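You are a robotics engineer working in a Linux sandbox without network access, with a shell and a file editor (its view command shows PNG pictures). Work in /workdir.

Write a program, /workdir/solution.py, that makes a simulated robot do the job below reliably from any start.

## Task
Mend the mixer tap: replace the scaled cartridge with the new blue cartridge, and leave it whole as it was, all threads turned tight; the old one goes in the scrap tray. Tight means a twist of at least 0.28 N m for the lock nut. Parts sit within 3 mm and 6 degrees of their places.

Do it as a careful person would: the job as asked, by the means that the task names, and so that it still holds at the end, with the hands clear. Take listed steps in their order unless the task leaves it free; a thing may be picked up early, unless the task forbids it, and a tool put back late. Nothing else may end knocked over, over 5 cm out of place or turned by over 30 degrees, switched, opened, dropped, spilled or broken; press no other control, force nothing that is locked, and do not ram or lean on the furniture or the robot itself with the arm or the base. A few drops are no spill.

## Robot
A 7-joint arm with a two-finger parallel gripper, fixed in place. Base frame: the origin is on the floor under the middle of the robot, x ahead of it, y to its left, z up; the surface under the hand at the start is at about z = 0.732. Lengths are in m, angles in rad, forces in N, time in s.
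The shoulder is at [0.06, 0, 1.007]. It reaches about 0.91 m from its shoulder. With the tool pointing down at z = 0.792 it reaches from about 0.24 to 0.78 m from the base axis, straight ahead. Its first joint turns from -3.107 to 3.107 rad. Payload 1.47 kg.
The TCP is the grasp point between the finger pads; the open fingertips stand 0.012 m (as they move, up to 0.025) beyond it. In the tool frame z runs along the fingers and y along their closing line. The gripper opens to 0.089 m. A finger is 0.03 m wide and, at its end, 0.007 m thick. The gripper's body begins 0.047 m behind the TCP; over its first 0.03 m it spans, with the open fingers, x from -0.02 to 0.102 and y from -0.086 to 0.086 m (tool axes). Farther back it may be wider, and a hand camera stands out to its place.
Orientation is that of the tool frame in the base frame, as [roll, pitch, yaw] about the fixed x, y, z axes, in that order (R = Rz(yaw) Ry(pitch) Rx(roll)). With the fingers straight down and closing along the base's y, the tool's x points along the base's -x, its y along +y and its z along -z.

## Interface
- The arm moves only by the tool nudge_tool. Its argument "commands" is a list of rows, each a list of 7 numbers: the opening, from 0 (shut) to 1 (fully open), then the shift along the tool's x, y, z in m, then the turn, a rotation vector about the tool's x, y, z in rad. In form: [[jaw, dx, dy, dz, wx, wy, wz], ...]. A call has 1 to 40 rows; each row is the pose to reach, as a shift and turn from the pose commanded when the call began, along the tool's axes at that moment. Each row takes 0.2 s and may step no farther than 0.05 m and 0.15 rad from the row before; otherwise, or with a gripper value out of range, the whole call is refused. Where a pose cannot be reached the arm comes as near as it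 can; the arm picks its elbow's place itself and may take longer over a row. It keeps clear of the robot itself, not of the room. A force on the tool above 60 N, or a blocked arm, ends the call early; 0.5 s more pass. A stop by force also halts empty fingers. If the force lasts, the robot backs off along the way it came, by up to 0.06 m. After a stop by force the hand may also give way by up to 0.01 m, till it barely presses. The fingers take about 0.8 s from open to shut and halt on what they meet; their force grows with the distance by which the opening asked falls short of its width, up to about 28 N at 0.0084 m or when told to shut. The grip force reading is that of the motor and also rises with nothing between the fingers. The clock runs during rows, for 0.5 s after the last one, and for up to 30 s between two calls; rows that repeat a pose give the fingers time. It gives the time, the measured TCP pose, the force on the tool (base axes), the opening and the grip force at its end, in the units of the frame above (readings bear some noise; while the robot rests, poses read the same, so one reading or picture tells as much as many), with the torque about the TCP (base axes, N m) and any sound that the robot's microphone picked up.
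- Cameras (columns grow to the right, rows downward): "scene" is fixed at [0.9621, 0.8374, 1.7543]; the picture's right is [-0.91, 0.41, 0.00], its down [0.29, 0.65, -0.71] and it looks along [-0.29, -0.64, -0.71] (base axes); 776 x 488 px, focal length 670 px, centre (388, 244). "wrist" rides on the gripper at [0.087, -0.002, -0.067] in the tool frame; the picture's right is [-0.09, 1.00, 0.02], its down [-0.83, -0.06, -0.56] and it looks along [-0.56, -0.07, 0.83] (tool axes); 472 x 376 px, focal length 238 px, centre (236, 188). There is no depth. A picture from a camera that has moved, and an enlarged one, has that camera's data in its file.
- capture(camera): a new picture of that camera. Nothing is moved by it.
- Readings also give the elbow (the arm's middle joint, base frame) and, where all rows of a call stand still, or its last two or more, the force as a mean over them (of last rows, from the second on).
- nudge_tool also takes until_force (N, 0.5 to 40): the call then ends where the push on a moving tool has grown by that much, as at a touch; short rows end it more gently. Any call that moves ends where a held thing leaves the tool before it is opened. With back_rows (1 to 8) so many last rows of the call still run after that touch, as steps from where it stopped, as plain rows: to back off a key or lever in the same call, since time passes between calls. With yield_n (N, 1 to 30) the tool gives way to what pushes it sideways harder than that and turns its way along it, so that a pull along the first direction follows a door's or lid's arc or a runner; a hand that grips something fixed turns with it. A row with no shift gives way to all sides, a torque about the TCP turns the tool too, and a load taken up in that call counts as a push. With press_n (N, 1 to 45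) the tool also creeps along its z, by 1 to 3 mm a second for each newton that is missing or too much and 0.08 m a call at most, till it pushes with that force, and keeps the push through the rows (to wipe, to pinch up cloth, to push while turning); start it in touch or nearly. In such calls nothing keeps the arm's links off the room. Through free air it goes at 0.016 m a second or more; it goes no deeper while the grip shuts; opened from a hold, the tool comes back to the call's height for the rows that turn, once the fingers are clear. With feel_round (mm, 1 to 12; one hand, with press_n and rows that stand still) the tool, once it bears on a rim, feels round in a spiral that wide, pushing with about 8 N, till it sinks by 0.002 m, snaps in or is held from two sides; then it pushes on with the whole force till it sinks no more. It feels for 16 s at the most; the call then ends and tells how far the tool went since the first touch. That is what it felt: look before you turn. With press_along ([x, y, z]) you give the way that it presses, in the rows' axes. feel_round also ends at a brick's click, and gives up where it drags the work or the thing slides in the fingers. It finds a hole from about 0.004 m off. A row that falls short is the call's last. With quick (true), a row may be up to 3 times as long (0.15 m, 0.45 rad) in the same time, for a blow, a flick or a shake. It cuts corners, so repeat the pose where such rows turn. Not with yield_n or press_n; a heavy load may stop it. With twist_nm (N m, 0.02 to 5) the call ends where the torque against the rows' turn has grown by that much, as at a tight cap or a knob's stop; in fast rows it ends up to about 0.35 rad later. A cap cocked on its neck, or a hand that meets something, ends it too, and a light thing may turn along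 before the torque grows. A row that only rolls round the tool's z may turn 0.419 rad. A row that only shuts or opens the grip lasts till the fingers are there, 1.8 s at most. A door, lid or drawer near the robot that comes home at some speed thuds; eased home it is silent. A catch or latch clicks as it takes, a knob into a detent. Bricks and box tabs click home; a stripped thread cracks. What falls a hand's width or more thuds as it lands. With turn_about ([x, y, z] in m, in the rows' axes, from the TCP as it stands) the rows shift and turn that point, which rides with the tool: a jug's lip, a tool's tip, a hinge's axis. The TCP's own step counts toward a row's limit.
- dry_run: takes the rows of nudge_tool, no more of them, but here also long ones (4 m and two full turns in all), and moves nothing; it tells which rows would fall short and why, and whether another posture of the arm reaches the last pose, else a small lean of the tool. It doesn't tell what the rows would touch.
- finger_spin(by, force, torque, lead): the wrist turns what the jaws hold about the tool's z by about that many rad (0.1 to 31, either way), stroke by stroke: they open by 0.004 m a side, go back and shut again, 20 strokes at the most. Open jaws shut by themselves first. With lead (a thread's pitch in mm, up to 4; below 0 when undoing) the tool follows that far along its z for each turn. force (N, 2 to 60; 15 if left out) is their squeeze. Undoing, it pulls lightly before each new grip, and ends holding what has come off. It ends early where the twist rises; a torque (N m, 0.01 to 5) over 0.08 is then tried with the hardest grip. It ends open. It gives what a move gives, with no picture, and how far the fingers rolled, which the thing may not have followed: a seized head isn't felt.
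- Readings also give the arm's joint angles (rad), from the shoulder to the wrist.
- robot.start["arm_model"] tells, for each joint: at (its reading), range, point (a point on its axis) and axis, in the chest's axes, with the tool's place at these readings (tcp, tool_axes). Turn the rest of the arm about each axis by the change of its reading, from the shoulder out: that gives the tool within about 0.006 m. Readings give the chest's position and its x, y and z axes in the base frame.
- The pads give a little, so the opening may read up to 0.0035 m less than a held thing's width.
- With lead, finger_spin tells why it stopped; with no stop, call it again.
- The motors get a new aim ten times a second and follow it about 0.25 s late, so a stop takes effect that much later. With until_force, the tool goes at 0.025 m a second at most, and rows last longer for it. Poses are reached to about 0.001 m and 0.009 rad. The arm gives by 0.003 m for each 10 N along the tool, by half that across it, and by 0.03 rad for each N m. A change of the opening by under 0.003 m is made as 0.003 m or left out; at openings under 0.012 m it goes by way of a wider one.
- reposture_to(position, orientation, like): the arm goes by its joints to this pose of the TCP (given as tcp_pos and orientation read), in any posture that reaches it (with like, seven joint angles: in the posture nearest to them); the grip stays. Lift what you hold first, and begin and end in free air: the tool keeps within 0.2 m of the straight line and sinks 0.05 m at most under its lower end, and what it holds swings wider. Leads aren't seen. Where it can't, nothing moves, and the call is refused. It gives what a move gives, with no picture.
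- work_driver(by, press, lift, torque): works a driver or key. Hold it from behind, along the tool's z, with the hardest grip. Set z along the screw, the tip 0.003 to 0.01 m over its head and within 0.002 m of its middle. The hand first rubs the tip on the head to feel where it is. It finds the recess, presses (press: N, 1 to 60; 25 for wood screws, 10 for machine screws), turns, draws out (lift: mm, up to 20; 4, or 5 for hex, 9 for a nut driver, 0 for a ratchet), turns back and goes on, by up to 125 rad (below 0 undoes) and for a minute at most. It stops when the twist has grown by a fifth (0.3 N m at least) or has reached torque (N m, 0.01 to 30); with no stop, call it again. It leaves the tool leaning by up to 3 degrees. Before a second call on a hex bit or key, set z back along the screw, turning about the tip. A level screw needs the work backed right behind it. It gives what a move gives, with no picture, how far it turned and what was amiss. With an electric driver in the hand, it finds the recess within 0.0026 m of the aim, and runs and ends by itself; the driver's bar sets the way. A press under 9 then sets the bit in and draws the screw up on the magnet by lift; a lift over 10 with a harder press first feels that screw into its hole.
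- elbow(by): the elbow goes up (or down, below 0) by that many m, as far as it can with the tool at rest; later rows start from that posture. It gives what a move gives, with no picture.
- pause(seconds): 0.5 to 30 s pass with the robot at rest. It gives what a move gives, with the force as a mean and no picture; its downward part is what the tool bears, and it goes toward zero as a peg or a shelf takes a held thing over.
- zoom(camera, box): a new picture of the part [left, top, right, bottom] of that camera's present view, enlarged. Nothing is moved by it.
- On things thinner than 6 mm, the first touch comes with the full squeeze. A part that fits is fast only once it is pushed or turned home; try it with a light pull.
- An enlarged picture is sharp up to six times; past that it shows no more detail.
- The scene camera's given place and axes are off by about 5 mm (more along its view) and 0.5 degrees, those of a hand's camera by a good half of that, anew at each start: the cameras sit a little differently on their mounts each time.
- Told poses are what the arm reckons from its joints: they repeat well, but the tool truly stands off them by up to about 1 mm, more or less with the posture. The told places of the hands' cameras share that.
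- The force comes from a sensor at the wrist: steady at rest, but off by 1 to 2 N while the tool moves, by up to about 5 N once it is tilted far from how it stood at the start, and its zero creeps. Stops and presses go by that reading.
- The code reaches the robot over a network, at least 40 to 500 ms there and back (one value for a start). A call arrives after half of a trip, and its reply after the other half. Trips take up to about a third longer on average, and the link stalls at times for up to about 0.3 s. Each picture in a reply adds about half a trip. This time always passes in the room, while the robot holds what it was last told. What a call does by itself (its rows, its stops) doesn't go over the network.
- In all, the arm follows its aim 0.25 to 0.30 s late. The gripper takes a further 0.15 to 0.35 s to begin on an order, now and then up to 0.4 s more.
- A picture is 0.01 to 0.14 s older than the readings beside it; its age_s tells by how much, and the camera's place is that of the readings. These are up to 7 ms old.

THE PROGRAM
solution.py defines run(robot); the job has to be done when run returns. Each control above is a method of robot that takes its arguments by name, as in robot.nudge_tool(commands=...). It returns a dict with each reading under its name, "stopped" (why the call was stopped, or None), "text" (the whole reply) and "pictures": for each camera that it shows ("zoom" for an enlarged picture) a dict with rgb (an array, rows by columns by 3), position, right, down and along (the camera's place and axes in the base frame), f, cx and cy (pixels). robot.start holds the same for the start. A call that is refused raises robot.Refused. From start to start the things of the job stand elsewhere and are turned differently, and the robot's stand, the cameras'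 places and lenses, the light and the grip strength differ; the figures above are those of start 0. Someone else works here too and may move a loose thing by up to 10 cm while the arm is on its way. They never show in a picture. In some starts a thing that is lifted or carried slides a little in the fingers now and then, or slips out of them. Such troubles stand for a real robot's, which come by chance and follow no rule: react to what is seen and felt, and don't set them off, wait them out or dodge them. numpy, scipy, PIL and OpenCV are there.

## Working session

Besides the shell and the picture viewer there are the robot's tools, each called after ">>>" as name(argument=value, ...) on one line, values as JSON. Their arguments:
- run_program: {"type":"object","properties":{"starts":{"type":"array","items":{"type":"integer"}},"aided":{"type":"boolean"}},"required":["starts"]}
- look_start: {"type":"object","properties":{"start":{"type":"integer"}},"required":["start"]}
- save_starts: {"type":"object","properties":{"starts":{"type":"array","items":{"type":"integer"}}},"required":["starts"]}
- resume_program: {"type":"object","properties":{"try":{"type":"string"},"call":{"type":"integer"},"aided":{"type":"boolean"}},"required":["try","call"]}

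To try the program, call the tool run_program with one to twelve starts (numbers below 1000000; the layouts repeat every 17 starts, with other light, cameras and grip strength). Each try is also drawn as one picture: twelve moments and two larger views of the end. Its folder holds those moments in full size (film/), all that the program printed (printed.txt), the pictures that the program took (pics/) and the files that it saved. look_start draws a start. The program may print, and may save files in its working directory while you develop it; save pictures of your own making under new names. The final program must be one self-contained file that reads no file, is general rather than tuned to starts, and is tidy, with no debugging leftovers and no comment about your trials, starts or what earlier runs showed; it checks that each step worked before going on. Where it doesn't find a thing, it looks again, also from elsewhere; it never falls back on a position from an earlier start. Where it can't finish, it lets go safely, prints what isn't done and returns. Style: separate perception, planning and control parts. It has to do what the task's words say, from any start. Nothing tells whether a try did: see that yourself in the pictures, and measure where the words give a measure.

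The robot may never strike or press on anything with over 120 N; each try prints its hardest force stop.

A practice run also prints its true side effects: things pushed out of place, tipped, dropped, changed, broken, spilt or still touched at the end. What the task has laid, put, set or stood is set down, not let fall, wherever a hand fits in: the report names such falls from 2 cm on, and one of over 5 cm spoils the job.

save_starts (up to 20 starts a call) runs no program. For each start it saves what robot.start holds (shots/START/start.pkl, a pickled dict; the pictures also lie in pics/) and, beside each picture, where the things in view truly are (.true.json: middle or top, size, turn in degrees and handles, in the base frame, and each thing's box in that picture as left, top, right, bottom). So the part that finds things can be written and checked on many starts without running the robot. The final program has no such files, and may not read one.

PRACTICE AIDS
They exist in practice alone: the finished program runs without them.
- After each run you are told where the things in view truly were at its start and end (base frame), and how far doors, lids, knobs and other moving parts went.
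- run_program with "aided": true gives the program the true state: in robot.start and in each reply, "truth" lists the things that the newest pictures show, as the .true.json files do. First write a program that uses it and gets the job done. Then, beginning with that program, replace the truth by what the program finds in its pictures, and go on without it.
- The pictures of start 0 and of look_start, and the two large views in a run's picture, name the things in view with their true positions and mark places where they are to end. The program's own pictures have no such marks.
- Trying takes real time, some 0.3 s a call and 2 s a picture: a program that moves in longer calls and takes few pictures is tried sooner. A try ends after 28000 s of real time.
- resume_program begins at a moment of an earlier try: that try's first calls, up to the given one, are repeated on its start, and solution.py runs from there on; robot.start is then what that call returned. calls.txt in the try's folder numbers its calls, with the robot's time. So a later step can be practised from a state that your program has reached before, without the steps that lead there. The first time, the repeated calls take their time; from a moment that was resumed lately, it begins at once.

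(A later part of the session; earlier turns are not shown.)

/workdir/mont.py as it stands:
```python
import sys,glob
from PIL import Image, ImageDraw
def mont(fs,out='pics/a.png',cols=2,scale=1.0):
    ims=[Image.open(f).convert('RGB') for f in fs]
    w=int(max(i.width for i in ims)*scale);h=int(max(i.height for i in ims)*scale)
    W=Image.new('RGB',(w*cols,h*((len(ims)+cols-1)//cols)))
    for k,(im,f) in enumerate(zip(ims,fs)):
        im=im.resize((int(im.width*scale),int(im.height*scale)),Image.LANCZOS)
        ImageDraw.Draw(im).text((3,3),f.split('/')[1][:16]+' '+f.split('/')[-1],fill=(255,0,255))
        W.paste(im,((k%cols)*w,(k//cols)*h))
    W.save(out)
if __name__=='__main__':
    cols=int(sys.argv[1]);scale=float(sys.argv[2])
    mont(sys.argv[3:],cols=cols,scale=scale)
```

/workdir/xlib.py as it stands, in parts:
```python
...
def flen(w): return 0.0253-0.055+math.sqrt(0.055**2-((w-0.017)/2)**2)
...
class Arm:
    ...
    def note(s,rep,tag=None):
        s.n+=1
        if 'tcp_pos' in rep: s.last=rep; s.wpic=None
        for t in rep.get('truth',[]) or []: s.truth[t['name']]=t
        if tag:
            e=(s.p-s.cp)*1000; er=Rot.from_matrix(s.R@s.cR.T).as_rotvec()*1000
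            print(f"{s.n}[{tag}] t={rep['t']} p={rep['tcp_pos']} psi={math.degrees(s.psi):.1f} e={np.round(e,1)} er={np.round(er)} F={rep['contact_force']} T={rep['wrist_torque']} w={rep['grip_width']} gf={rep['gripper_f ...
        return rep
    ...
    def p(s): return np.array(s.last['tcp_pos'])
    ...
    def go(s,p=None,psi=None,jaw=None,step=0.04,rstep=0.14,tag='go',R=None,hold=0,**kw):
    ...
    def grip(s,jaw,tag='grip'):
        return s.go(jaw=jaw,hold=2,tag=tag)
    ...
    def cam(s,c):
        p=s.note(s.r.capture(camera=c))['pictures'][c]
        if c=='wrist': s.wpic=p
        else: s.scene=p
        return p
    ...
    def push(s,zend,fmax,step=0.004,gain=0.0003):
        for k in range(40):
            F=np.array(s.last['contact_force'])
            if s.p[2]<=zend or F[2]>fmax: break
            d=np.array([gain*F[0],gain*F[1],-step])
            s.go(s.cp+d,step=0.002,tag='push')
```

>>> resume_program(try="015_start0", call=219, aided=true)

```text
start 0: the program ran to its end; ended at 524 s after 54 calls; force stops 0; side effects: tap nut is still touched; picture: runs/016_start0/film.png
truly, at the start (base frame, m): blue cartridge middle [0.641, 0.292, 0.785], turned -80.0 degrees; cover dome middle [0.646, 0.092, 0.873], turned -165.0 degrees; tap lever middle [0.637, 0.126, 0.899], turned -165.0 degrees; scrap tray top [0.588, -0.082, 0.746], turned 64.0 degrees; mixer tap leaflet middle [0.377, 0.151, 0.865], turned 91.0 degrees
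truly, at the end (base frame, m): blue cartridge middle [0.646, 0.092, 0.86], turned -80.0 degrees; lock nut middle [0.646, 0.092, 0.867], turned 61.0 degrees; cover dome middle [0.57, 0.38, 0.753], turned -165.0 degrees; tap lever middle [0.711, -0.076, 0.755], turned -165.0 degrees; scaled cartridge middle [0.589, -0.082, 0.788], turned -165.0 degrees; mixer tap middle [0.637, 0.124, 0.802], turned -165.0 degrees; green work board middle [0.647, 0.132, 0.737], turned 89.0 degrees; scrap tray middle [0.588, -0.082, 0.752], turned 64.0 degrees; mixer tap leaflet middle [0.377, 0.151, 0.865], turned 91.0 degrees
-0.2 -1. ] er=[ 2. -4. -3.] F=[-0.3, 0.1, -0.2] T=[0.07, -0.08, -0.05] w=0.0416 gf=27.9 mean force: [-0.63, 0.04, -0.06]
147.1 [-0.08, -0.11, 0.02] [-0.5, 0.1, -0.3] 0.0416 False
144.6 [-0.06, -0.12, -0.01] [-0.6, 0.2, -0.1] 0.0416 False
141.3 [0.0, -0.13, 0.01] [-0.5, 0.1, -0.3] 0.0416 pause [-0.11, -0.11, -0.03] 138.0 -165.0 False
138.6 [-0.01, -0.1, -0.01] [-0.3, 0.4, -0.3] 0.0416 False
135.8 [-0.01, -0.1, 0.02] [-0.6, 0.5, -0.1] 0.0416 False
133.1 [-0.05, -0.08, 0.02] [-0.4, 0.5, -0.1] 0.0416 pause [-0.17, -0.02, 0.01] 130.0 -165.0 False
130.1 [-0.02, -0.13, 0.01] [-0.6, 0.1, 0.1] 0.0416 False
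127.4 [-0.02, -0.11, 0.01] [-0.6, 0.1, -0.2] 0.0416 False
124.4 [-0.05, -0.08, -0.01] [-0.2, 0.5, 0.0] 0.0416 pause [-0.1, -0.12, 0.0] 121.0 -165.0 False
121.7 [-0.11, -0.02, 0.01] [-0.6, 0.6, -0.1] 0.0416 False
118.4 [-0.01, -0.12, 0.01] [-1.0, -0.1, 0.0] 0.0416 False
116.0 [-0.04, -0.08, 0.01] [-0.4, 0.1, 0.0] 0.0416 pause [0.04, -0.19, -0.04] 113.0 -165.0 False
112.7 [-0.01, -0.17, 0.03] [-0.9, 0.2, -0.1] 0.0416 False
109.9 [0.03, -0.17, 0.0] [-0.4, 0.6, -0.1] 0.0416 False
107.1 [0.06, -0.27, -0.02] [-1.7, 0.4, -0.1] 0.0416 pause [0.02, -0.27, -0.01] 104.0 -165.0 False
104.2 [0.0, -0.02, 0.01] [-1.3, -0.3, 0.2] 0.0416 False
101.4 [-0.09, -0.2, -0.01] [-0.6, 0.4, -0.2] 0.0416 False
98.8 [0.02, -0.19, 0.03] [0.4, 0.7, -0.2] 0.0416 pause [0.01, -0.24, 0.02] 96.0 -165.0 False
95.8 [0.02, -0.23, 0.01] [0.3, 0.5, -0.1] 0.0416 False
93.1 [-0.07, -0.39, 0.01] [-1.7, 0.0, 0.0] 0.0416 False
90.1 [-0.02, -0.15, 0.01] [-0.4, 0.1, 0.0] 0.0416 pause [-0.03, -0.11, -0.02] 87.0 -165.0 False
87.4 [-0.01, -0.12, 0.01] [-0.5, 0.3, -0.2] 0.0416 False
84.1 [-0.06, -0.17, 0.01] [-0.7, 0.3, -0.1] 0.0416 False
81.6 [-0.05, -0.14, 0.01] [-0.3, 0.3, 0.0] 0.0416 pause [-0.03, -0.11, -0.02] 79.0 -165.0 False
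78.5 [-0.03, -0.08, 0.02] [2.1, 0.2, -0.2] 0.0416 False
75.8 [-0.03, -0.14, 0.0] [0.6, 0.6, -0.1] 0.0416 False
72.7 [-0.05, -0.13, 0.0] [2.8, -0.1, -0.2] 0.0416 pause [-0.03, -0.1, -0.01] 70.0 -165.0 False
70.0 [-0.18, -0.41, 0.0] [-0.9, 0.1, -0.1] 0.0416 False
67.2 [-0.18, -0.4, 0.0] [1.7, -0.2, -0.1] 0.0416 False
64.5 [-0.13, -0.33, 0.01] [1.9, -0.3, -0.2] 0.0416 pause [-0.14, -0.36, -0.01] 61.0 -165.0 False
{'name': 'lock nut', 'centre': [0.646, 0.092, 0.867], 'size': [0.042, 0.042, 0.02], 'yaw': 61.0, 'tilt': 0, 'foot_top_z': [0.857, 0.877]} {'name': 'mixer tap', 'centre': [0.637, 0.124, 0.802], 'size': [0.125, 0.18, 0.12], 'yaw': -165.0, 'tilt': 0, 'foot_top_z': [0.742, 0.862]}
```

```bash
cd /workdir; cat > x1.py <<'EOF'
def run(robot):
    a=Arm(robot)
    for s in range(5):
        a.grip(0.62,tag=None)
        a.go([0.646,0.0918,0.8885],psi=math.radians(100),tag=None)
        a.go([0.646,0.0918,0.8885],psi=math.radians(175),tag=None)
        a.grip(0,tag=None)
        for k in range(12):
            r=a.go(psi=a.cpsi-0.25,tag=None,rstep=0.1)
            print(f"{math.degrees(a.psi):.0f}:{r['wrist_torque'][2]}",end=' ')
            if abs(r['wrist_torque'][2])>0.1: break
        a.cam('scene');print(a.truth['lock nut'],a.truth.get('mixer tap',{}).get('yaw'))
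        if abs(r['wrist_torque'][2])>0.1: break
    for k in range(21):
        r=a.go(psi=a.cpsi-0.02,tag=None)
        s=f"{math.degrees(a.psi):.1f} {math.degrees(a.cpsi):.1f} {r['wrist_torque']} {r['contact_force']} {r['grip_width']}"
        if k%3==2:
            r=a.note(robot.pause(seconds=1)); s+=f" pause {r['wrist_torque']}"
            a.cam('scene'); s+=f" {a.truth['lock nut']['yaw']} {a.truth.get('mixer tap',{}).get('yaw')}"
        print(s, 'heard' in r['text'])
        if abs(r['wrist_torque'][2])>0.7: break
    a.cam('scene');print(a.truth['lock nut'],a.truth.get('mixer tap'))
EOF
cat xlib.py x1.py > solution.py
```

```text
(no output)
```

>>> resume_program(try="016_start0", call=272, aided=true)

```text
start 0: the program ran to its end; ended at 558 s after 24 calls; force stops 0; side effects: tap nut is still touched; picture: runs/017_start0/film.png
truly, at the start (base frame, m): blue cartridge middle [0.641, 0.292, 0.785], turned -80.0 degrees; cover dome middle [0.646, 0.092, 0.873], turned -165.0 degrees; tap lever middle [0.637, 0.126, 0.899], turned -165.0 degrees; scrap tray top [0.588, -0.082, 0.746], turned 64.0 degrees; mixer tap leaflet middle [0.377, 0.151, 0.865], turned 91.0 degrees
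truly, at the end (base frame, m): blue cartridge middle [0.646, 0.092, 0.86], turned -81.0 degrees; lock nut middle [0.646, 0.092, 0.866], turned -24.0 degrees; cover dome middle [0.57, 0.38, 0.753], turned -165.0 degrees; tap lever middle [0.711, -0.076, 0.755], turned -165.0 degrees; scaled cartridge middle [0.589, -0.082, 0.788], turned -165.0 degrees; scrap tray top [0.588, -0.082, 0.746], turned 64.0 degrees; mixer tap middle [0.637, 0.124, 0.802], turned -165.0 degrees; green work board middle [0.647, 0.132, 0.737], turned 89.0 degrees; scrap tray middle [0.588, -0.082, 0.752], turned 64.0 degrees; mixer tap leaflet middle [0.377, 0.151, 0.865], turned 91.0 degrees
161:0.05 146:0.06 132:0.02 118:0.05 103:0.05 89:0.11 {'name': 'lock nut', 'centre': [0.646, 0.092, 0.866], 'size': [0.042, 0.042, 0.02], 'yaw': -17.0, 'tilt': 0, 'foot_top_z': [0.856, 0.876]} -165.0
88.4 87.9 [0.03, -0.54, 0.32] [-1.0, -0.7, 0.0] 0.0403 False
87.4 86.8 [-0.12, 0.18, 0.3] [-1.5, -0.2, 1.4] 0.0403 False
86.2 85.6 [-0.05, -0.01, 0.47] [0.3, 0.0, 0.0] 0.0403 pause [-0.09, 0.35, 0.32] -20.0 -165.0 False
85.2 84.5 [-0.08, 0.02, 0.53] [-1.8, -0.1, 1.1] 0.0403 False
84.2 83.3 [-0.06, 0.14, 0.57] [0.0, 0.1, 0.3] 0.0403 False
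83.0 82.2 [-0.08, -0.24, 0.59] [0.1, 0.1, -0.1] 0.0403 pause [-0.1, 0.26, 0.28] -22.0 -165.0 False
81.7 81.0 [0.04, 0.32, 0.54] [0.3, 0.1, 0.1] 0.0403 False
80.8 79.9 [0.0, -0.06, 0.78] [-1.2, -0.3, -0.2] 0.0403 False
{'name': 'lock nut', 'centre': [0.646, 0.092, 0.866], 'size': [0.042, 0.042, 0.02], 'yaw': -24.0, 'tilt': 0, 'foot_top_z': [0.856, 0.876]} {'name': 'mixer tap', 'centre': [0.637, 0.124, 0.802], 'size': [0.125, 0.18, 0.12], 'yaw': -165.0, 'tilt': 0, 'foot_top_z': [0.742, 0.862]}
```

```bash
cd /workdir; cat > x1.py <<'EOF'
def run(robot):
    a=Arm(robot); a.jaw=0
    def st(d,n):
      for k in range(n):
        r=a.go(psi=a.cpsi+d,tag=None)
        s=f"{math.degrees(a.psi):.1f} {math.degrees(a.cpsi):.1f} {r['wrist_torque'][2]} {r['grip_width']}"
        if k%2==1:
            a.cam('scene'); s+=f" nut {a.truth['lock nut']['yaw']} tap {a.truth.get('mixer tap',{}).get('yaw')}"
        print(s, [l for l in r['text'].split('\n') if 'heard' in l])
    st(0.02,10)
    st(-0.03,22)
EOF
cat xlib.py x1.py > solution.py
```

```text
(no output)
```

>>> resume_program(try="017_start0", call=295, aided=true)

```text
start 0: the program ran to its end; ended at 604 s after 48 calls; force stops 0; side effects: tap nut is still touched; picture: runs/018_start0/film.png
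truly, at the start (base frame, m): blue cartridge middle [0.641, 0.292, 0.785], turned -80.0 degrees; cover dome middle [0.646, 0.092, 0.873], turned -165.0 degrees; tap lever middle [0.637, 0.126, 0.899], turned -165.0 degrees; scrap tray top [0.588, -0.082, 0.746], turned 64.0 degrees; mixer tap leaflet middle [0.377, 0.151, 0.865], turned 91.0 degrees
truly, at the end (base frame, m): blue cartridge middle [0.646, 0.092, 0.86], turned -81.0 degrees; lock nut middle [0.645, 0.092, 0.866], turned -27.0 degrees; cover dome middle [0.57, 0.38, 0.753], turned -165.0 degrees; tap lever middle [0.71, -0.076, 0.755], turned -165.0 degrees; scaled cartridge middle [0.589, -0.082, 0.788], turned -165.0 degrees; mixer tap middle [0.637, 0.124, 0.802], turned -166.0 degrees; green work board middle [0.647, 0.132, 0.737], turned 89.0 degrees; scrap tray middle [0.588, -0.082, 0.752], turned 64.0 degrees; mixer tap leaflet middle [0.377, 0.151, 0.865], turned 91.0 degrees
80.6 81.9 0.17 0.0403 []
80.8 83.1 -0.51 0.0403 nut -23.0 tap -165.0 []
81.7 84.2 -0.7 0.0403 []
83.3 85.4 -0.6 0.0403 nut -22.0 tap -165.0 []
84.4 86.5 -0.45 0.0403 []
85.9 87.7 -0.42 0.0403 nut -19.0 tap -165.0 []
87.1 88.8 -0.28 0.0403 []
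88.4 90.0 -0.22 0.0403 nut -17.0 tap -165.0 []
89.8 91.1 -0.19 0.0403 []
90.8 92.2 -0.1 0.0403 nut -15.0 tap -165.0 []
89.7 90.5 0.14 0.0403 []
88.3 88.8 0.22 0.0403 nut -17.0 tap -165.0 []
86.8 87.1 0.39 0.0403 []
85.2 85.4 0.48 0.0403 nut -20.0 tap -165.0 []
83.7 83.7 0.59 0.0403 []
82.0 81.9 0.7 0.0403 nut -23.0 tap -165.0 []
80.5 80.2 0.74 0.0403 []
79.2 78.5 0.87 0.0403 nut -25.0 tap -165.0 []
76.9 76.8 0.71 0.0406 []
75.5 75.1 0.7 0.0406 nut -25.0 tap -166.0 []
73.2 73.3 0.59 0.0413 []
71.6 71.6 0.6 0.0413 nut -26.0 tap -166.0 []
69.7 69.9 0.57 0.0416 []
68.3 68.2 0.51 0.0416 nut -26.0 tap -166.0 []
66.4 66.5 0.49 0.0416 []
64.8 64.7 0.48 0.0416 nut -26.0 tap -166.0 []
62.7 63.0 0.39 0.0416 []
60.8 61.3 0.3 0.0416 nut -27.0 tap -166.0 []
59.1 59.6 0.36 0.0416 []
57.6 57.9 0.33 0.0416 nut -27.0 tap -166.0 []
55.8 56.1 0.28 0.0413 []
53.9 54.4 0.25 0.0413 nut -27.0 tap -166.0 []
```

```bash
cd /workdir; cat > x1.py <<'EOF'
def run(robot):
    a=Arm(robot)
    c=np.array([0.646,0.092,0.873]); zb=0.742; dz0=0.862
    psi=math.radians(105)
    a.grip(0.75)
    a.go([c[0],c[1],0.945],psi,tag=None)
    q=[0.570,0.380]
    a.go([*q,0.945],tag=None)
    a.go([*q,zb+0.0275],step=0.02,tag=None)
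    a.grip(0)
    a.go([*q,0.945],tag=None)
    a.go([c[0],c[1],0.945],tag=None)
    a.go([c[0],c[1],0.88],step=0.002,until_force=3)
    a.push(0.86,30,step=0.003)
    a.go([c[0],c[1],a.p[2]],step=0.004)
    a.grip(0.8,tag=None)
    a.go([c[0],c[1],0.96],psi,tag=None)
    a.cam('wrist');print(a.truth['cover dome'])
    q=[0.720,-0.110]
    a.go([*q,0.945],tag=None)
    a.go([*q,zb+0.029],step=0.02,tag=None)
    a.grip(0)
    a.go([*q,0.95],tag=None)
    a.go([c[0],c[1],0.95],tag=None)
    a.go([c[0],c[1],0.88],step=0.002,until_force=3)
    a.push(0.86,30,step=0.003)
    a.go([c[0],c[1],a.p[2]],step=0.004)
    a.grip(0.8,tag=None)
    a.go([c[0],c[1],0.96],psi,tag=None)
    a.cam('wrist');print(a.truth['tap lever'])
EOF
cat xlib.py x1.py > solution.py
```

```text
(no output)
```

>>> resume_program(try="017_start0", call=295, aided=true)

```text
start 0: the program ran to its end; ended at 643 s after 45 calls; force stops 0; side effects: none; picture: runs/019_start0/film.png
truly, at the start (base frame, m): blue cartridge middle [0.641, 0.292, 0.785], turned -80.0 degrees; cover dome middle [0.646, 0.092, 0.873], turned -165.0 degrees; tap lever middle [0.637, 0.126, 0.899], turned -165.0 degrees; scrap tray top [0.588, -0.082, 0.746], turned 64.0 degrees; mixer tap leaflet middle [0.377, 0.151, 0.865], turned 91.0 degrees
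truly, at the end (base frame, m): cover dome middle [0.645, 0.092, 0.873], turned -165.0 degrees; tap lever middle [0.638, 0.127, 0.899], turned -168.0 degrees; scaled cartridge middle [0.589, -0.082, 0.788], turned -165.0 degrees; scrap tray top [0.588, -0.082, 0.746], turned 64.0 degrees; mixer tap middle [0.637, 0.124, 0.802], turned -165.0 degrees; green work board middle [0.647, 0.132, 0.737], turned 89.0 degrees; scrap tray middle [0.588, -0.082, 0.752], turned 64.0 degrees; mixer tap leaflet middle [0.377, 0.151, 0.865], turned 91.0 degrees
] w=0.0454 gf=27.7 mean force: [-0.67, 0.31, 0.14]
29[go] t=620.4 p=[0.6459, 0.0905, 0.917] psi=103.8 e=[-0.1 -1.5  0. ] er=[ -3.  -2. -21.] F=[-1.0, -0.9, 0.5] T=[-0.07, -0.12, -0.01] w=0.0454 gf=27.6 stopped in row 19: the force on the tool changed by as much as was asked; the commanded pose now lies on the row's line, as far along as the tool got
30[push] t=621.7 p=[0.6462, 0.0904, 0.9169] psi=103.8 e=[ 0.5 -1.3  2.9] er=[ -3.  -2. -21.] F=[-2.9, -1.1, 4.4] T=[-0.07, -0.07, -0.01] w=0.0454 gf=27.6 
31[push] t=623.0 p=[0.6462, 0.0904, 0.9168] psi=103.8 e=[ 1.4 -1.   5.8] er=[ -2.  -6. -22.] F=[-3.0, -1.6, 8.2] T=[-0.08, -0.02, -0.01] w=0.0454 gf=27.7 
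32[push] t=624.3 p=[0.6461, 0.0903, 0.9167] psi=103.8 e=[ 2.2 -0.6  8.7] er=[ -2. -12. -22.] F=[-2.3, -0.9, 11.6] T=[-0.09, -0.02, -0.01] w=0.0454 gf=28.0 
33[push] t=625.7 p=[0.6461, 0.0903, 0.9166] psi=103.8 e=[ 2.9 -0.3 11.6] er=[  0. -14. -21.] F=[-3.1, -0.5, 15.3] T=[-0.07, 0.0, -0.01] w=0.0454 gf=27.3 
34[push] t=627.0 p=[0.6457, 0.09, 0.9155] psi=103.8 e=[ 3.4 -0.5 13.5] er=[ -1. -11. -21.] F=[-2.1, -0.9, 16.2] T=[-0.07, 0.09, -0.01] w=0.0454 gf=27.8 heard: snap
35[push] t=628.4 p=[0.6457, 0.09, 0.9155] psi=103.8 e=[ 4.  -0.2 16.5] er=[ -0. -14. -21.] F=[-3.6, -1.1, 20.5] T=[-0.05, 0.13, -0.01] w=0.0454 gf=27.7 
36[push] t=629.7 p=[0.6456, 0.09, 0.9154] psi=103.8 e=[ 5.   0.1 19.4] er=[  2. -21. -22.] F=[-2.9, -0.6, 23.7] T=[-0.04, 0.09, -0.02] w=0.0461 gf=28.2 
37[push] t=631.0 p=[0.6455, 0.0902, 0.9131] psi=103.8 e=[ 5.8  0.5 20.1] er=[  1. -25. -21.] F=[-1.9, -1.0, 24.9] T=[-0.09, 0.06, 0.01] w=0.0461 gf=27.9 
38[push] t=632.3 p=[0.6455, 0.0904, 0.9082] psi=103.9 e=[ 6.3  1.  18.2] er=[ -0. -19. -20.] F=[1.2, 0.3, 21.4] T=[-0.04, -0.1, 0.0] w=0.0461 gf=26.9 
39[push] t=633.6 p=[0.6455, 0.0903, 0.9076] psi=103.9 e=[ 6.   0.8 20.6] er=[  2. -27. -19.] F=[-0.4, 0.2, 24.3] T=[-0.08, 0.02, 0.02] w=0.0461 gf=27.7 
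40[push] t=635.0 p=[0.6458, 0.0903, 0.9057] psi=103.9 e=[ 6.4  0.7 21.7] er=[  1. -23. -20.] F=[-1.7, -0.2, 27.2] T=[-0.1, 0.16, 0.02] w=0.0461 gf=27.8 
41[push] t=636.3 p=[0.6458, 0.0903, 0.9055] psi=103.9 e=[ 6.9  0.8 24.5] er=[ -1. -24. -20.] F=[-1.4, -0.8, 30.8] T=[-0.11, 0.28, 0.03] w=0.0461 gf=27.9 
42[go] t=638.6 p=[0.646, 0.0904, 0.9054] psi=103.9 e=[ 0.  -1.6 -0.1] er=[ -2. -12. -20.] F=[-4.4, -1.9, 0.9] T=[-0.03, -0.48, 0.05] w=0.0454 gf=26.6 
{'name': 'tap lever', 'centre': [0.638, 0.127, 0.899], 'size': [0.046, 0.117, 0.026], 'yaw': -168.0, 'tilt': 0, 'foot_top_z': [0.886, 0.912]}
```

```bash
cd /workdir; d=$(ls -d runs/* | tail -1); echo $d; head -18 $d/printed.txt | cut -c1-190
```

```text
runs/019_start0
1[grip] t=559.7 p=[0.646, 0.0922, 0.8891] psi=79.7 e=[0.1 0.1 0.9] er=[ -5.  -1. -19.] F=[-0.7, 0.3, 0.0] T=[-0.05, -0.12, -0.02] w=0.0669 gf=0.0 mean force: [-0.77, 0.31, -0.43]
5[grip] t=569.5 p=[0.5751, 0.3812, 0.7693] psi=103.9 e=[ 5.1  1.2 -0.2] er=[ -3.  -3. -20.] F=[-0.8, 0.3, 0.1] T=[-0.06, -0.13, -0.02] w=0.0518 gf=27.2 mean force: [-0.95, 0.29, 0.17]
8[go] t=580.9 p=[0.6457, 0.0918, 0.8905] psi=103.8 e=[-0.3 -0.2  0. ] er=[ -4.  -1. -21.] F=[-0.9, 0.5, 0.7] T=[-0.06, -0.14, -0.01] w=0.0518 gf=27.2 stopped in row 30: the force on the tool
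9[push] t=582.2 p=[0.646, 0.0921, 0.8903] psi=103.9 e=[ 0.3 -0.   2.8] er=[ -4.  -3. -20.] F=[-2.2, 0.3, 4.7] T=[-0.09, -0.07, -0.02] w=0.0518 gf=27.9 
10[push] t=583.6 p=[0.646, 0.0921, 0.8902] psi=103.9 e=[ 0.9 -0.1  5.7] er=[ -3.  -7. -20.] F=[-2.0, 0.6, 8.3] T=[-0.09, -0.05, -0.02] w=0.0518 gf=27.5 
11[push] t=584.9 p=[0.6459, 0.0922, 0.89] psi=103.8 e=[ 1.4 -0.2  8.5] er=[ -3. -10. -21.] F=[-2.8, -0.1, 12.0] T=[-0.07, -0.07, -0.02] w=0.0518 gf=27.9 
12[push] t=586.2 p=[0.6456, 0.0922, 0.889] psi=103.8 e=[ 2.  -0.2 10.5] er=[ -5.  -7. -21.] F=[-4.2, -0.5, 14.4] T=[-0.12, 0.09, -0.02] w=0.0518 gf=28.3 heard: snap
13[push] t=587.5 p=[0.6455, 0.0922, 0.8889] psi=103.8 e=[ 3.1 -0.  13.4] er=[ -4. -12. -21.] F=[-3.3, -0.2, 18.7] T=[-0.12, 0.15, -0.03] w=0.0518 gf=27.9 
14[push] t=588.8 p=[0.6455, 0.0922, 0.8888] psi=103.8 e=[ 4.1  0.  16.3] er=[ -3. -15. -21.] F=[-2.5, -0.5, 20.7] T=[-0.11, 0.1, -0.02] w=0.0518 gf=28.2 
15[push] t=590.1 p=[0.6454, 0.0922, 0.8886] psi=103.8 e=[ 4.8  0.2 19.1] er=[ -1. -24. -21.] F=[-2.0, -0.2, 24.1] T=[-0.08, 0.02, -0.04] w=0.0518 gf=27.4 
16[push] t=591.4 p=[0.6454, 0.0922, 0.8853] psi=103.8 e=[ 5.4  0.2 18.8] er=[ -3. -23. -20.] F=[-2.6, -0.2, 24.5] T=[-0.1, 0.01, -0.05] w=0.0518 gf=28.5 
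17[push] t=592.7 p=[0.6453, 0.0923, 0.8842] psi=103.7 e=[ 6.1  0.4 20.7] er=[ -3. -24. -22.] F=[-1.3, -0.5, 25.4] T=[-0.12, 0.03, -0.05] w=0.0525 gf=27.8 
18[push] t=594.1 p=[0.6453, 0.0923, 0.8833] psi=103.7 e=[ 6.4  0.5 22.8] er=[ -3. -24. -22.] F=[-1.6, 0.4, 28.8] T=[-0.15, 0.15, -0.06] w=0.0525 gf=28.2 
19[push] t=595.4 p=[0.6452, 0.0923, 0.8829] psi=103.7 e=[ 6.8  0.4 25.4] er=[ -3. -24. -22.] F=[-1.7, -0.2, 32.2] T=[-0.19, 0.27, -0.05] w=0.0525 gf=28.0 
20[go] t=597.7 p=[0.6453, 0.092, 0.8763] psi=103.8 e=[-0.7  0.  -6.6] er=[ -1.  -6. -21.] F=[3.9, 2.3, -9.5] T=[0.04, -0.52, -0.06] w=0.0518 gf=28.0 
{'name': 'cover dome', 'centre': [0.645, 0.092, 0.873], 'size': [0.052, 0.052, 0.022], 'yaw': -165.0, 'tilt': 0, 'foot_top_z': [0.862, 0.884]}
26[grip] t=610.1 p=[0.716, -0.1117, 0.7716] psi=103.8 e=[-4.  -1.7  0.6] er=[ -3.  -0. -21.] F=[-0.7, 0.3, 0.0] T=[-0.05, -0.13, 0.0] w=0.0454 gf=27.7 mean force: [-0.67, 0.31, 0.14]
29[go] t=620.4 p=[0.6459, 0.0905, 0.917] psi=103.8 e=[-0.1 -1.5  0. ] er=[ -3.  -2. -21.] F=[-1.0, -0.9, 0.5] T=[-0.07, -0.12, -0.01] w=0.0454 gf=27.6 stopped in row 19: the force on the too
```

>>> save_starts(starts=[17,18,19,20,21,22,23,24,25,26,27,28,29,30,31,32,33,34,40,57])

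```text
shots/17: start.pkl, pics/000_scene.true.json, pics/000_wrist.true.json
shots/18: start.pkl, pics/000_scene.true.json, pics/000_wrist.true.json
shots/19: start.pkl, pics/000_scene.true.json, pics/000_wrist.true.json
shots/20: start.pkl, pics/000_scene.true.json, pics/000_wrist.true.json
shots/21: start.pkl, pics/000_scene.true.json, pics/000_wrist.true.json
shots/22: start.pkl, pics/000_scene.true.json, pics/000_wrist.true.json
shots/23: start.pkl, pics/000_scene.true.json, pics/000_wrist.true.json
shots/24: start.pkl, pics/000_scene.true.json, pics/000_wrist.true.json
shots/25: start.pkl, pics/000_scene.true.json, pics/000_wrist.true.json
shots/26: start.pkl, pics/000_scene.true.json, pics/000_wrist.true.json
shots/27: start.pkl, pics/000_scene.true.json, pics/000_wrist.true.json
shots/28: start.pkl, pics/000_scene.true.json, pics/000_wrist.true.json
shots/29: start.pkl, pics/000_scene.true.json, pics/000_wrist.true.json
shots/30: start.pkl, pics/000_scene.true.json, pics/000_wrist.true.json
shots/31: start.pkl, pics/000_scene.true.json, pics/000_wrist.true.json
shots/32: start.pkl, pics/000_scene.true.json, pics/000_wrist.true.json
shots/33: start.pkl, pics/000_scene.true.json, pics/000_wrist.true.json
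shots/34: start.pkl, pics/000_scene.true.json, pics/000_wrist.true.json
shots/40: start.pkl, pics/000_scene.true.json, pics/000_wrist.true.json
shots/57: start.pkl, pics/000_scene.true.json, pics/000_wrist.true.json
```

```bash
cd /workdir
python3 -c "
import json,pickle,math
for s in [0,17,34,1,18,6,23,40,57,5,22,13,30]:
    d=pickle.load(open(f'shots/{s}/start.pkl','rb'))
    T={t['name']:t for t in json.load(open(f'shots/{s}/pics/000_scene.true.json'))['things'] if 'centre' in t or t['name']=='scrap tray' and 'top' in t}
    b=T['blue cartridge'];l=T['tap lever'];dm=T['cover dome']
    print(s,d['tcp_pos'],d['pictures']['scene']['position'],'cart',b['centre'],b['size'][2],b['tilt'],round(math.hypot(b['centre'][0]-.06,b['centre'][1]),3),'dome',dm['centre'],dm['yaw'],l['yaw'],l['size'][1],T['scrap tray'].get('top'))
"
```

```text
0 [0.3417, 0.1175, 1.1696] [0.9621 0.8374 1.7543] cart [0.641, 0.292, 0.785] 0.086 0 0.65 dome [0.646, 0.092, 0.873] -165.0 -165.0 0.117 [0.588, -0.082, 0.746]
17 [0.3982, 0.3451, 1.1241] [0.9333 0.7157 1.4382] cart [0.642, 0.292, 0.785] 0.086 0 0.651 dome [0.646, 0.092, 0.873] -165.0 -165.0 0.117 [0.588, -0.083, 0.746]
34 [0.3358, 0.2557, 1.1418] [1.1929 0.7969 1.6879] cart [0.641, 0.292, 0.785] 0.086 0 0.65 dome [0.646, 0.092, 0.873] -165.0 -165.0 0.117 [0.588, -0.082, 0.746]
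1 [0.1009, 0.349, 1.147] [0.1201 1.0871 1.4991] cart [0.234, 0.689, 0.78] 0.078 0 0.711 dome [0.372, 0.545, 0.861] -129.0 -129.0 0.107 [0.476, 0.398, 0.745]
18 [0.2144, 0.4558, 1.0766] [1.1994 0.481  1.7195] cart [0.234, 0.689, 0.78] 0.078 0 0.711 dome [0.372, 0.545, 0.861] -129.0 -129.0 0.107 None
6 [0.3556, 0.3988, 1.1414] [0.9107 0.5665 1.6002] cart [0.235, 0.718, 0.783] 0.079 0 0.739 dome [0.366, 0.542, 0.865] -131.0 -131.0 0.108 None
23 [-0.0159, 0.4624, 1.15] [0.2004 1.1446 1.6117] cart [0.235, 0.718, 0.783] 0.079 0 0.739 dome [0.366, 0.542, 0.865] -131.0 -131.0 0.108 [0.515, 0.435, 0.747]
40 [0.4403, 0.1638, 1.0562] [1.0255 0.6107 1.5261] cart [0.235, 0.718, 0.783] 0.079 0 0.739 dome [0.366, 0.542, 0.865] -131.0 -131.0 0.108 None
57 [0.3674, 0.3876, 1.0917] [1.0189 0.4115 1.4627] cart [0.235, 0.718, 0.783] 0.079 0 0.739 dome [0.366, 0.542, 0.865] -131.0 -131.0 0.108 None
5 [0.3858, 0.0658, 1.0934] [1.0808 0.0511 1.4989] cart [0.448, 0.565, 0.786] 0.084 0 0.685 dome [0.622, 0.349, 0.873] -167.0 -167.0 0.115 [0.67, 0.197, 0.748]
22 [0.3641, 0.167, 1.1109] [0.5667 1.0089 1.4236] cart [0.448, 0.565, 0.786] 0.084 0 0.685 dome [0.622, 0.349, 0.873] -167.0 -167.0 0.115 [0.67, 0.197, 0.748]
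13 [0.4037, 0.1092, 1.0541] [1.3557 0.4553 1.6639] cart [0.145, 0.644, 0.771] 0.084 0 0.65 dome [0.44, 0.545, 0.857] -137.0 -137.0 0.114 [0.576, 0.423, 0.733]
30 [0.3406, 0.3132, 1.1218] [0.2375 1.3528 1.7742] cart [0.145, 0.644, 0.771] 0.084 0 0.65 dome [0.44, 0.545, 0.857] -137.0 -137.0 0.114 [0.576, 0.423, 0.733]
```

>>> save_starts(starts=[101,102,103,104,105,106,107,108,109,110,111,112,113,114,115,116,117,118,119,120])

```text
shots/101: start.pkl, pics/000_scene.true.json, pics/000_wrist.true.json
shots/102: start.pkl, pics/000_scene.true.json, pics/000_wrist.true.json
shots/103: start.pkl, pics/000_scene.true.json, pics/000_wrist.true.json
start 104: the simulator could not run this start; take another
shots/105: start.pkl, pics/000_scene.true.json, pics/000_wrist.true.json
shots/106: start.pkl, pics/000_scene.true.json, pics/000_wrist.true.json
shots/107: start.pkl, pics/000_scene.true.json, pics/000_wrist.true.json
shots/108: start.pkl, pics/000_scene.true.json, pics/000_wrist.true.json
shots/109: start.pkl, pics/000_scene.true.json, pics/000_wrist.true.json
shots/110: start.pkl, pics/000_scene.true.json, pics/000_wrist.true.json
shots/111: start.pkl, pics/000_scene.true.json, pics/000_wrist.true.json
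shots/112: start.pkl, pics/000_scene.true.json, pics/000_wrist.true.json
shots/113: start.pkl, pics/000_scene.true.json, pics/000_wrist.true.json
shots/114: start.pkl, pics/000_scene.true.json, pics/000_wrist.true.json
shots/115: start.pkl, pics/000_scene.true.json, pics/000_wrist.true.json
shots/116: start.pkl, pics/000_scene.true.json, pics/000_wrist.true.json
shots/117: start.pkl, pics/000_scene.true.json, pics/000_wrist.true.json
shots/118: start.pkl, pics/000_scene.true.json, pics/000_wrist.true.json
shots/119: start.pkl, pics/000_scene.true.json, pics/000_wrist.true.json
shots/120: start.pkl, pics/000_scene.true.json, pics/000_wrist.true.json
```

```bash
cd /workdir; cat > dev.py <<'EOF'
import json,pickle,math,glob,os,numpy as np,cv2
STARTS=sorted(int(s) for s in os.listdir('shots'))
_T={}
def truth(s):
    k=s%17
    if k not in _T:
        T={}
        for q in STARTS:
            if q%17==k:
                for cam in ('scene','wrist'):
                    for t in json.load(open(f'shots/{q}/pics/000_{cam}.true.json'))['things']:
                        T.setdefault(t['name'],{}).update(t)
        _T[k]=T
    return _T[k]
def start(s): return pickle.load(open(f'shots/{s}/start.pkl','rb'))
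def loadpic(f):
    d=json.load(open(f[:-4]+'.json'))
    d={k:(np.array(v) if isinstance(v,list) else v) for k,v in d.items()}
    d['rgb']=cv2.imread(f)[:,:,::-1].copy()
    return d
def proj(p,P):
    v=np.array(P)-p['position'];z=v@p['along']
    return np.stack([p['cx']+p['f']*(v@p['right'])/z,p['cy']+p['f']*(v@p['down'])/z],-1)
EOF
python3 - <<'EOF'
from dev import *
rows=[]
for s in STARTS:
    d=start(s);T=truth(s);p=d['pictures']['scene']
    hsv=cv2.cvtColor(p['rgb'],cv2.COLOR_RGB2HSV_FULL).astype(float); hsv[...,0]*=360/256
    c=np.array(T['cover dome']['centre']);zb=T['blue cartridge']['foot_top_z'][0]
    a=math.radians(T['mixer tap leaflet']['yaw']-90);o=np.array([math.cos(a),math.sin(a),0]);t=np.array([-o[1],o[0],0])
    c[2]=zb
    h=math.radians(T['tap lever']['yaw']+270);hd=np.array([math.cos(h),math.sin(h),0]);sd=np.array([hd[1],-hd[0],0])
    def smp(P):
        u,v=proj(p,P).round().astype(int)
        if not(2<u<774 and 2<v<486): return [np.nan]*3
        return np.median(hsv[v-1:v+2,u-1:u+2].reshape(-1,3),0)
    rows.append([*smp(c+o*0.08-t*0.11),*smp(c+o*0.25),*smp(T['scrap tray']['top']),*smp(np.array(T['blue cartridge']['centre'])-[0,0,0.015]),*smp(c+hd*0.03+sd*0.045+[0,0,0.018])])
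R=np.array(rows)
np.set_printoptions(precision=0,suppress=True,linewidth=200)
R[:,6]=(R[:,6]+180)%360-180
for i,n in enumerate(['board','wood','tray','cart','base']):
    print(n,[np.nanpercentile(R[:,3*i+k],[0,5,50,95,100]) for k in range(3)])
for k in range(17):
    T=truth(k); c=np.array(T['cover dome']['centre']); az=math.degrees(math.atan2(c[1],c[0]-.06))
    b=T.get('green work board');m=T.get('mixer tap');L=T['mixer tap leaflet']
    a=math.radians(L['yaw']-90);o=np.array([math.cos(a),math.sin(a),0]);t=np.array([-o[1],o[0],0])
    f=lambda P:np.round([(np.array(P)-c)@o*1000,(np.array(P)-c)@t*1000])
    print(k,'az',round(az),'r',round(math.hypot(c[0]-.06,c[1]),3),'handle-az',round((T['tap lever']['yaw']+270-az+180)%360-180),'leaf-az',round(L['yaw']-90-az),'leaf',f(L['centre']),'tray',f(T['scrap tray']['top']),'cart',f(T['blue cartridge']['centre']),'board',b and (f(b['centre']),b['size']),m and m['size'],'top',round(T['tap lever']['foot_top_z'][1]-T['blue cartridge']['foot_top_z'][0],3),T['tap lever']['size'][1])
EOF
```

```text
board [array([ 86.,  93., 128., 159., 180.]), array([22., 28., 50., 65., 76.]), array([141., 148., 188., 217., 225.])]
wood [array([17., 22., 38., 52., 59.]), array([ 60.,  68.,  98., 126., 139.]), array([166., 182., 218., 253., 255.])]
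tray [array([-13., -10.,   4.,  27., 124.]), array([ 31., 125., 182., 215., 219.]), array([ 76., 162., 218., 251., 255.])]
cart [array([120., 208., 215., 222., 225.]), array([ 38., 155., 203., 234., 241.]), array([ 58.,  92., 141., 204., 245.])]
base [array([  0.,  15., 180., 321., 336.]), array([ 4.,  6., 21., 45., 67.]), array([ 15.,  25.,  80., 106., 120.])]
0 az 9 r 0.593 handle-az 96 leaf-az -8 leaf [-268.   64.] tray [ -61. -174.] cart [ -1. 200.] board (array([ 2., 40.]), [0.593, 0.288, 0.01]) [0.125, 0.18, 0.12] top 0.17 0.117
1 az 60 r 0.628 handle-az 81 leaf-az -7 leaf [-230.   18.] tray [ -55. -172.] cart [ 32. 197.] board (array([31., 39.]), [0.523, 0.292, 0.01]) [0.115, 0.166, 0.11] top 0.156 0.107
2 az 2 r 0.542 handle-az 91 leaf-az -4 leaf [-245.   -9.] tray [ -31. -184.] cart [-70. 258.] board None None top 0.151 0.104
3 az 13 r 0.546 handle-az 72 leaf-az -1 leaf [-225.   28.] tray [  -5. -180.] cart [ 71. 289.] board None [0.125, 0.18, 0.119] top 0.17 0.116
4 az 49 r 0.591 handle-az 74 leaf-az -15 leaf [-234.   83.] tray [ -29. -218.] cart [-36. 223.] board (array([33.,  2.]), [0.585, 0.272, 0.009]) [0.112, 0.161, 0.107] top 0.152 0.104
5 az 32 r 0.662 handle-az 71 leaf-az 0 leaf [-244.   23.] tray [ -40. -154.] cart [-34. 275.] board None None top 0.167 0.115
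6 az 61 r 0.622 handle-az 78 leaf-az -5 leaf [-237.  -68.] tray [  -5. -183.] cart [ 73. 207.] board (array([41.,  9.]), [0.583, 0.286, 0.01]) [0.116, 0.167, 0.111] top 0.158 0.108
7 az 64 r 0.635 handle-az 78 leaf-az -8 leaf [-257.   39.] tray [ -61. -163.] cart [-93. 295.] board (array([23., 43.]), [0.587, 0.303, 0.01]) [0.12, 0.173, 0.115] top 0.163 0.112
8 az 38 r 0.584 handle-az 98 leaf-az -5 leaf [-246.   61.] tray [ -36. -233.] cart [ 23. 183.] board None [0.118, 0.17, 0.113] top 0.161 0.11
9 az 54 r 0.618 handle-az 68 leaf-az -5 leaf [-249.   24.] tray [ -30. -162.] cart [ 32. 276.] board (array([26., 41.]), [0.551, 0.27, 0.009]) [0.117, 0.169, 0.112] top 0.159 0.109
10 az 50 r 0.622 handle-az 67 leaf-az -16 leaf [-259.   22.] tray [ -34. -205.] cart [ 10. 219.] board (array([17., 23.]), [0.596, 0.302, 0.009]) [0.12, 0.173, 0.115] top 0.164 0.112
11 az -3 r 0.55 handle-az 99 leaf-az -1 leaf [-227.  -52.] tray [  -3. -181.] cart [ 34. 175.] board None None top 0.157 0.108
12 az 70 r 0.612 handle-az 79 leaf-az -15 leaf [-229.   15.] tray [ -15. -236.] cart [-37. 253.] board None [0.123, 0.178, 0.118] top 0.168 0.115
13 az 55 r 0.664 handle-az 78 leaf-az 0 leaf [-242.  -33.] tray [ -22. -181.] cart [-88. 298.] board None [0.122, 0.176, 0.117] top 0.167 0.114
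14 az 51 r 0.592 handle-az 98 leaf-az -5 leaf [-239.   28.] tray [ -37. -186.] cart [-20. 270.] board (array([34., 31.]), [0.547, 0.294, 0.01]) [0.126, 0.182, 0.121] top 0.172 0.118
15 az 10 r 0.551 handle-az 94 leaf-az -8 leaf [-232.   60.] tray [ -64. -206.] cart [ 15. 246.] board (array([28.,  4.]), [0.596, 0.289, 0.011]) [0.112, 0.162, 0.107] top 0.152 0.105
16 az 51 r 0.644 handle-az 80 leaf-az -9 leaf [-227.  -19.] tray [ -53. -226.] cart [ 31. 188.] board (array([39.,  5.]), [0.593, 0.289, 0.01]) [0.111, 0.161, 0.107] top 0.152 0.104
```

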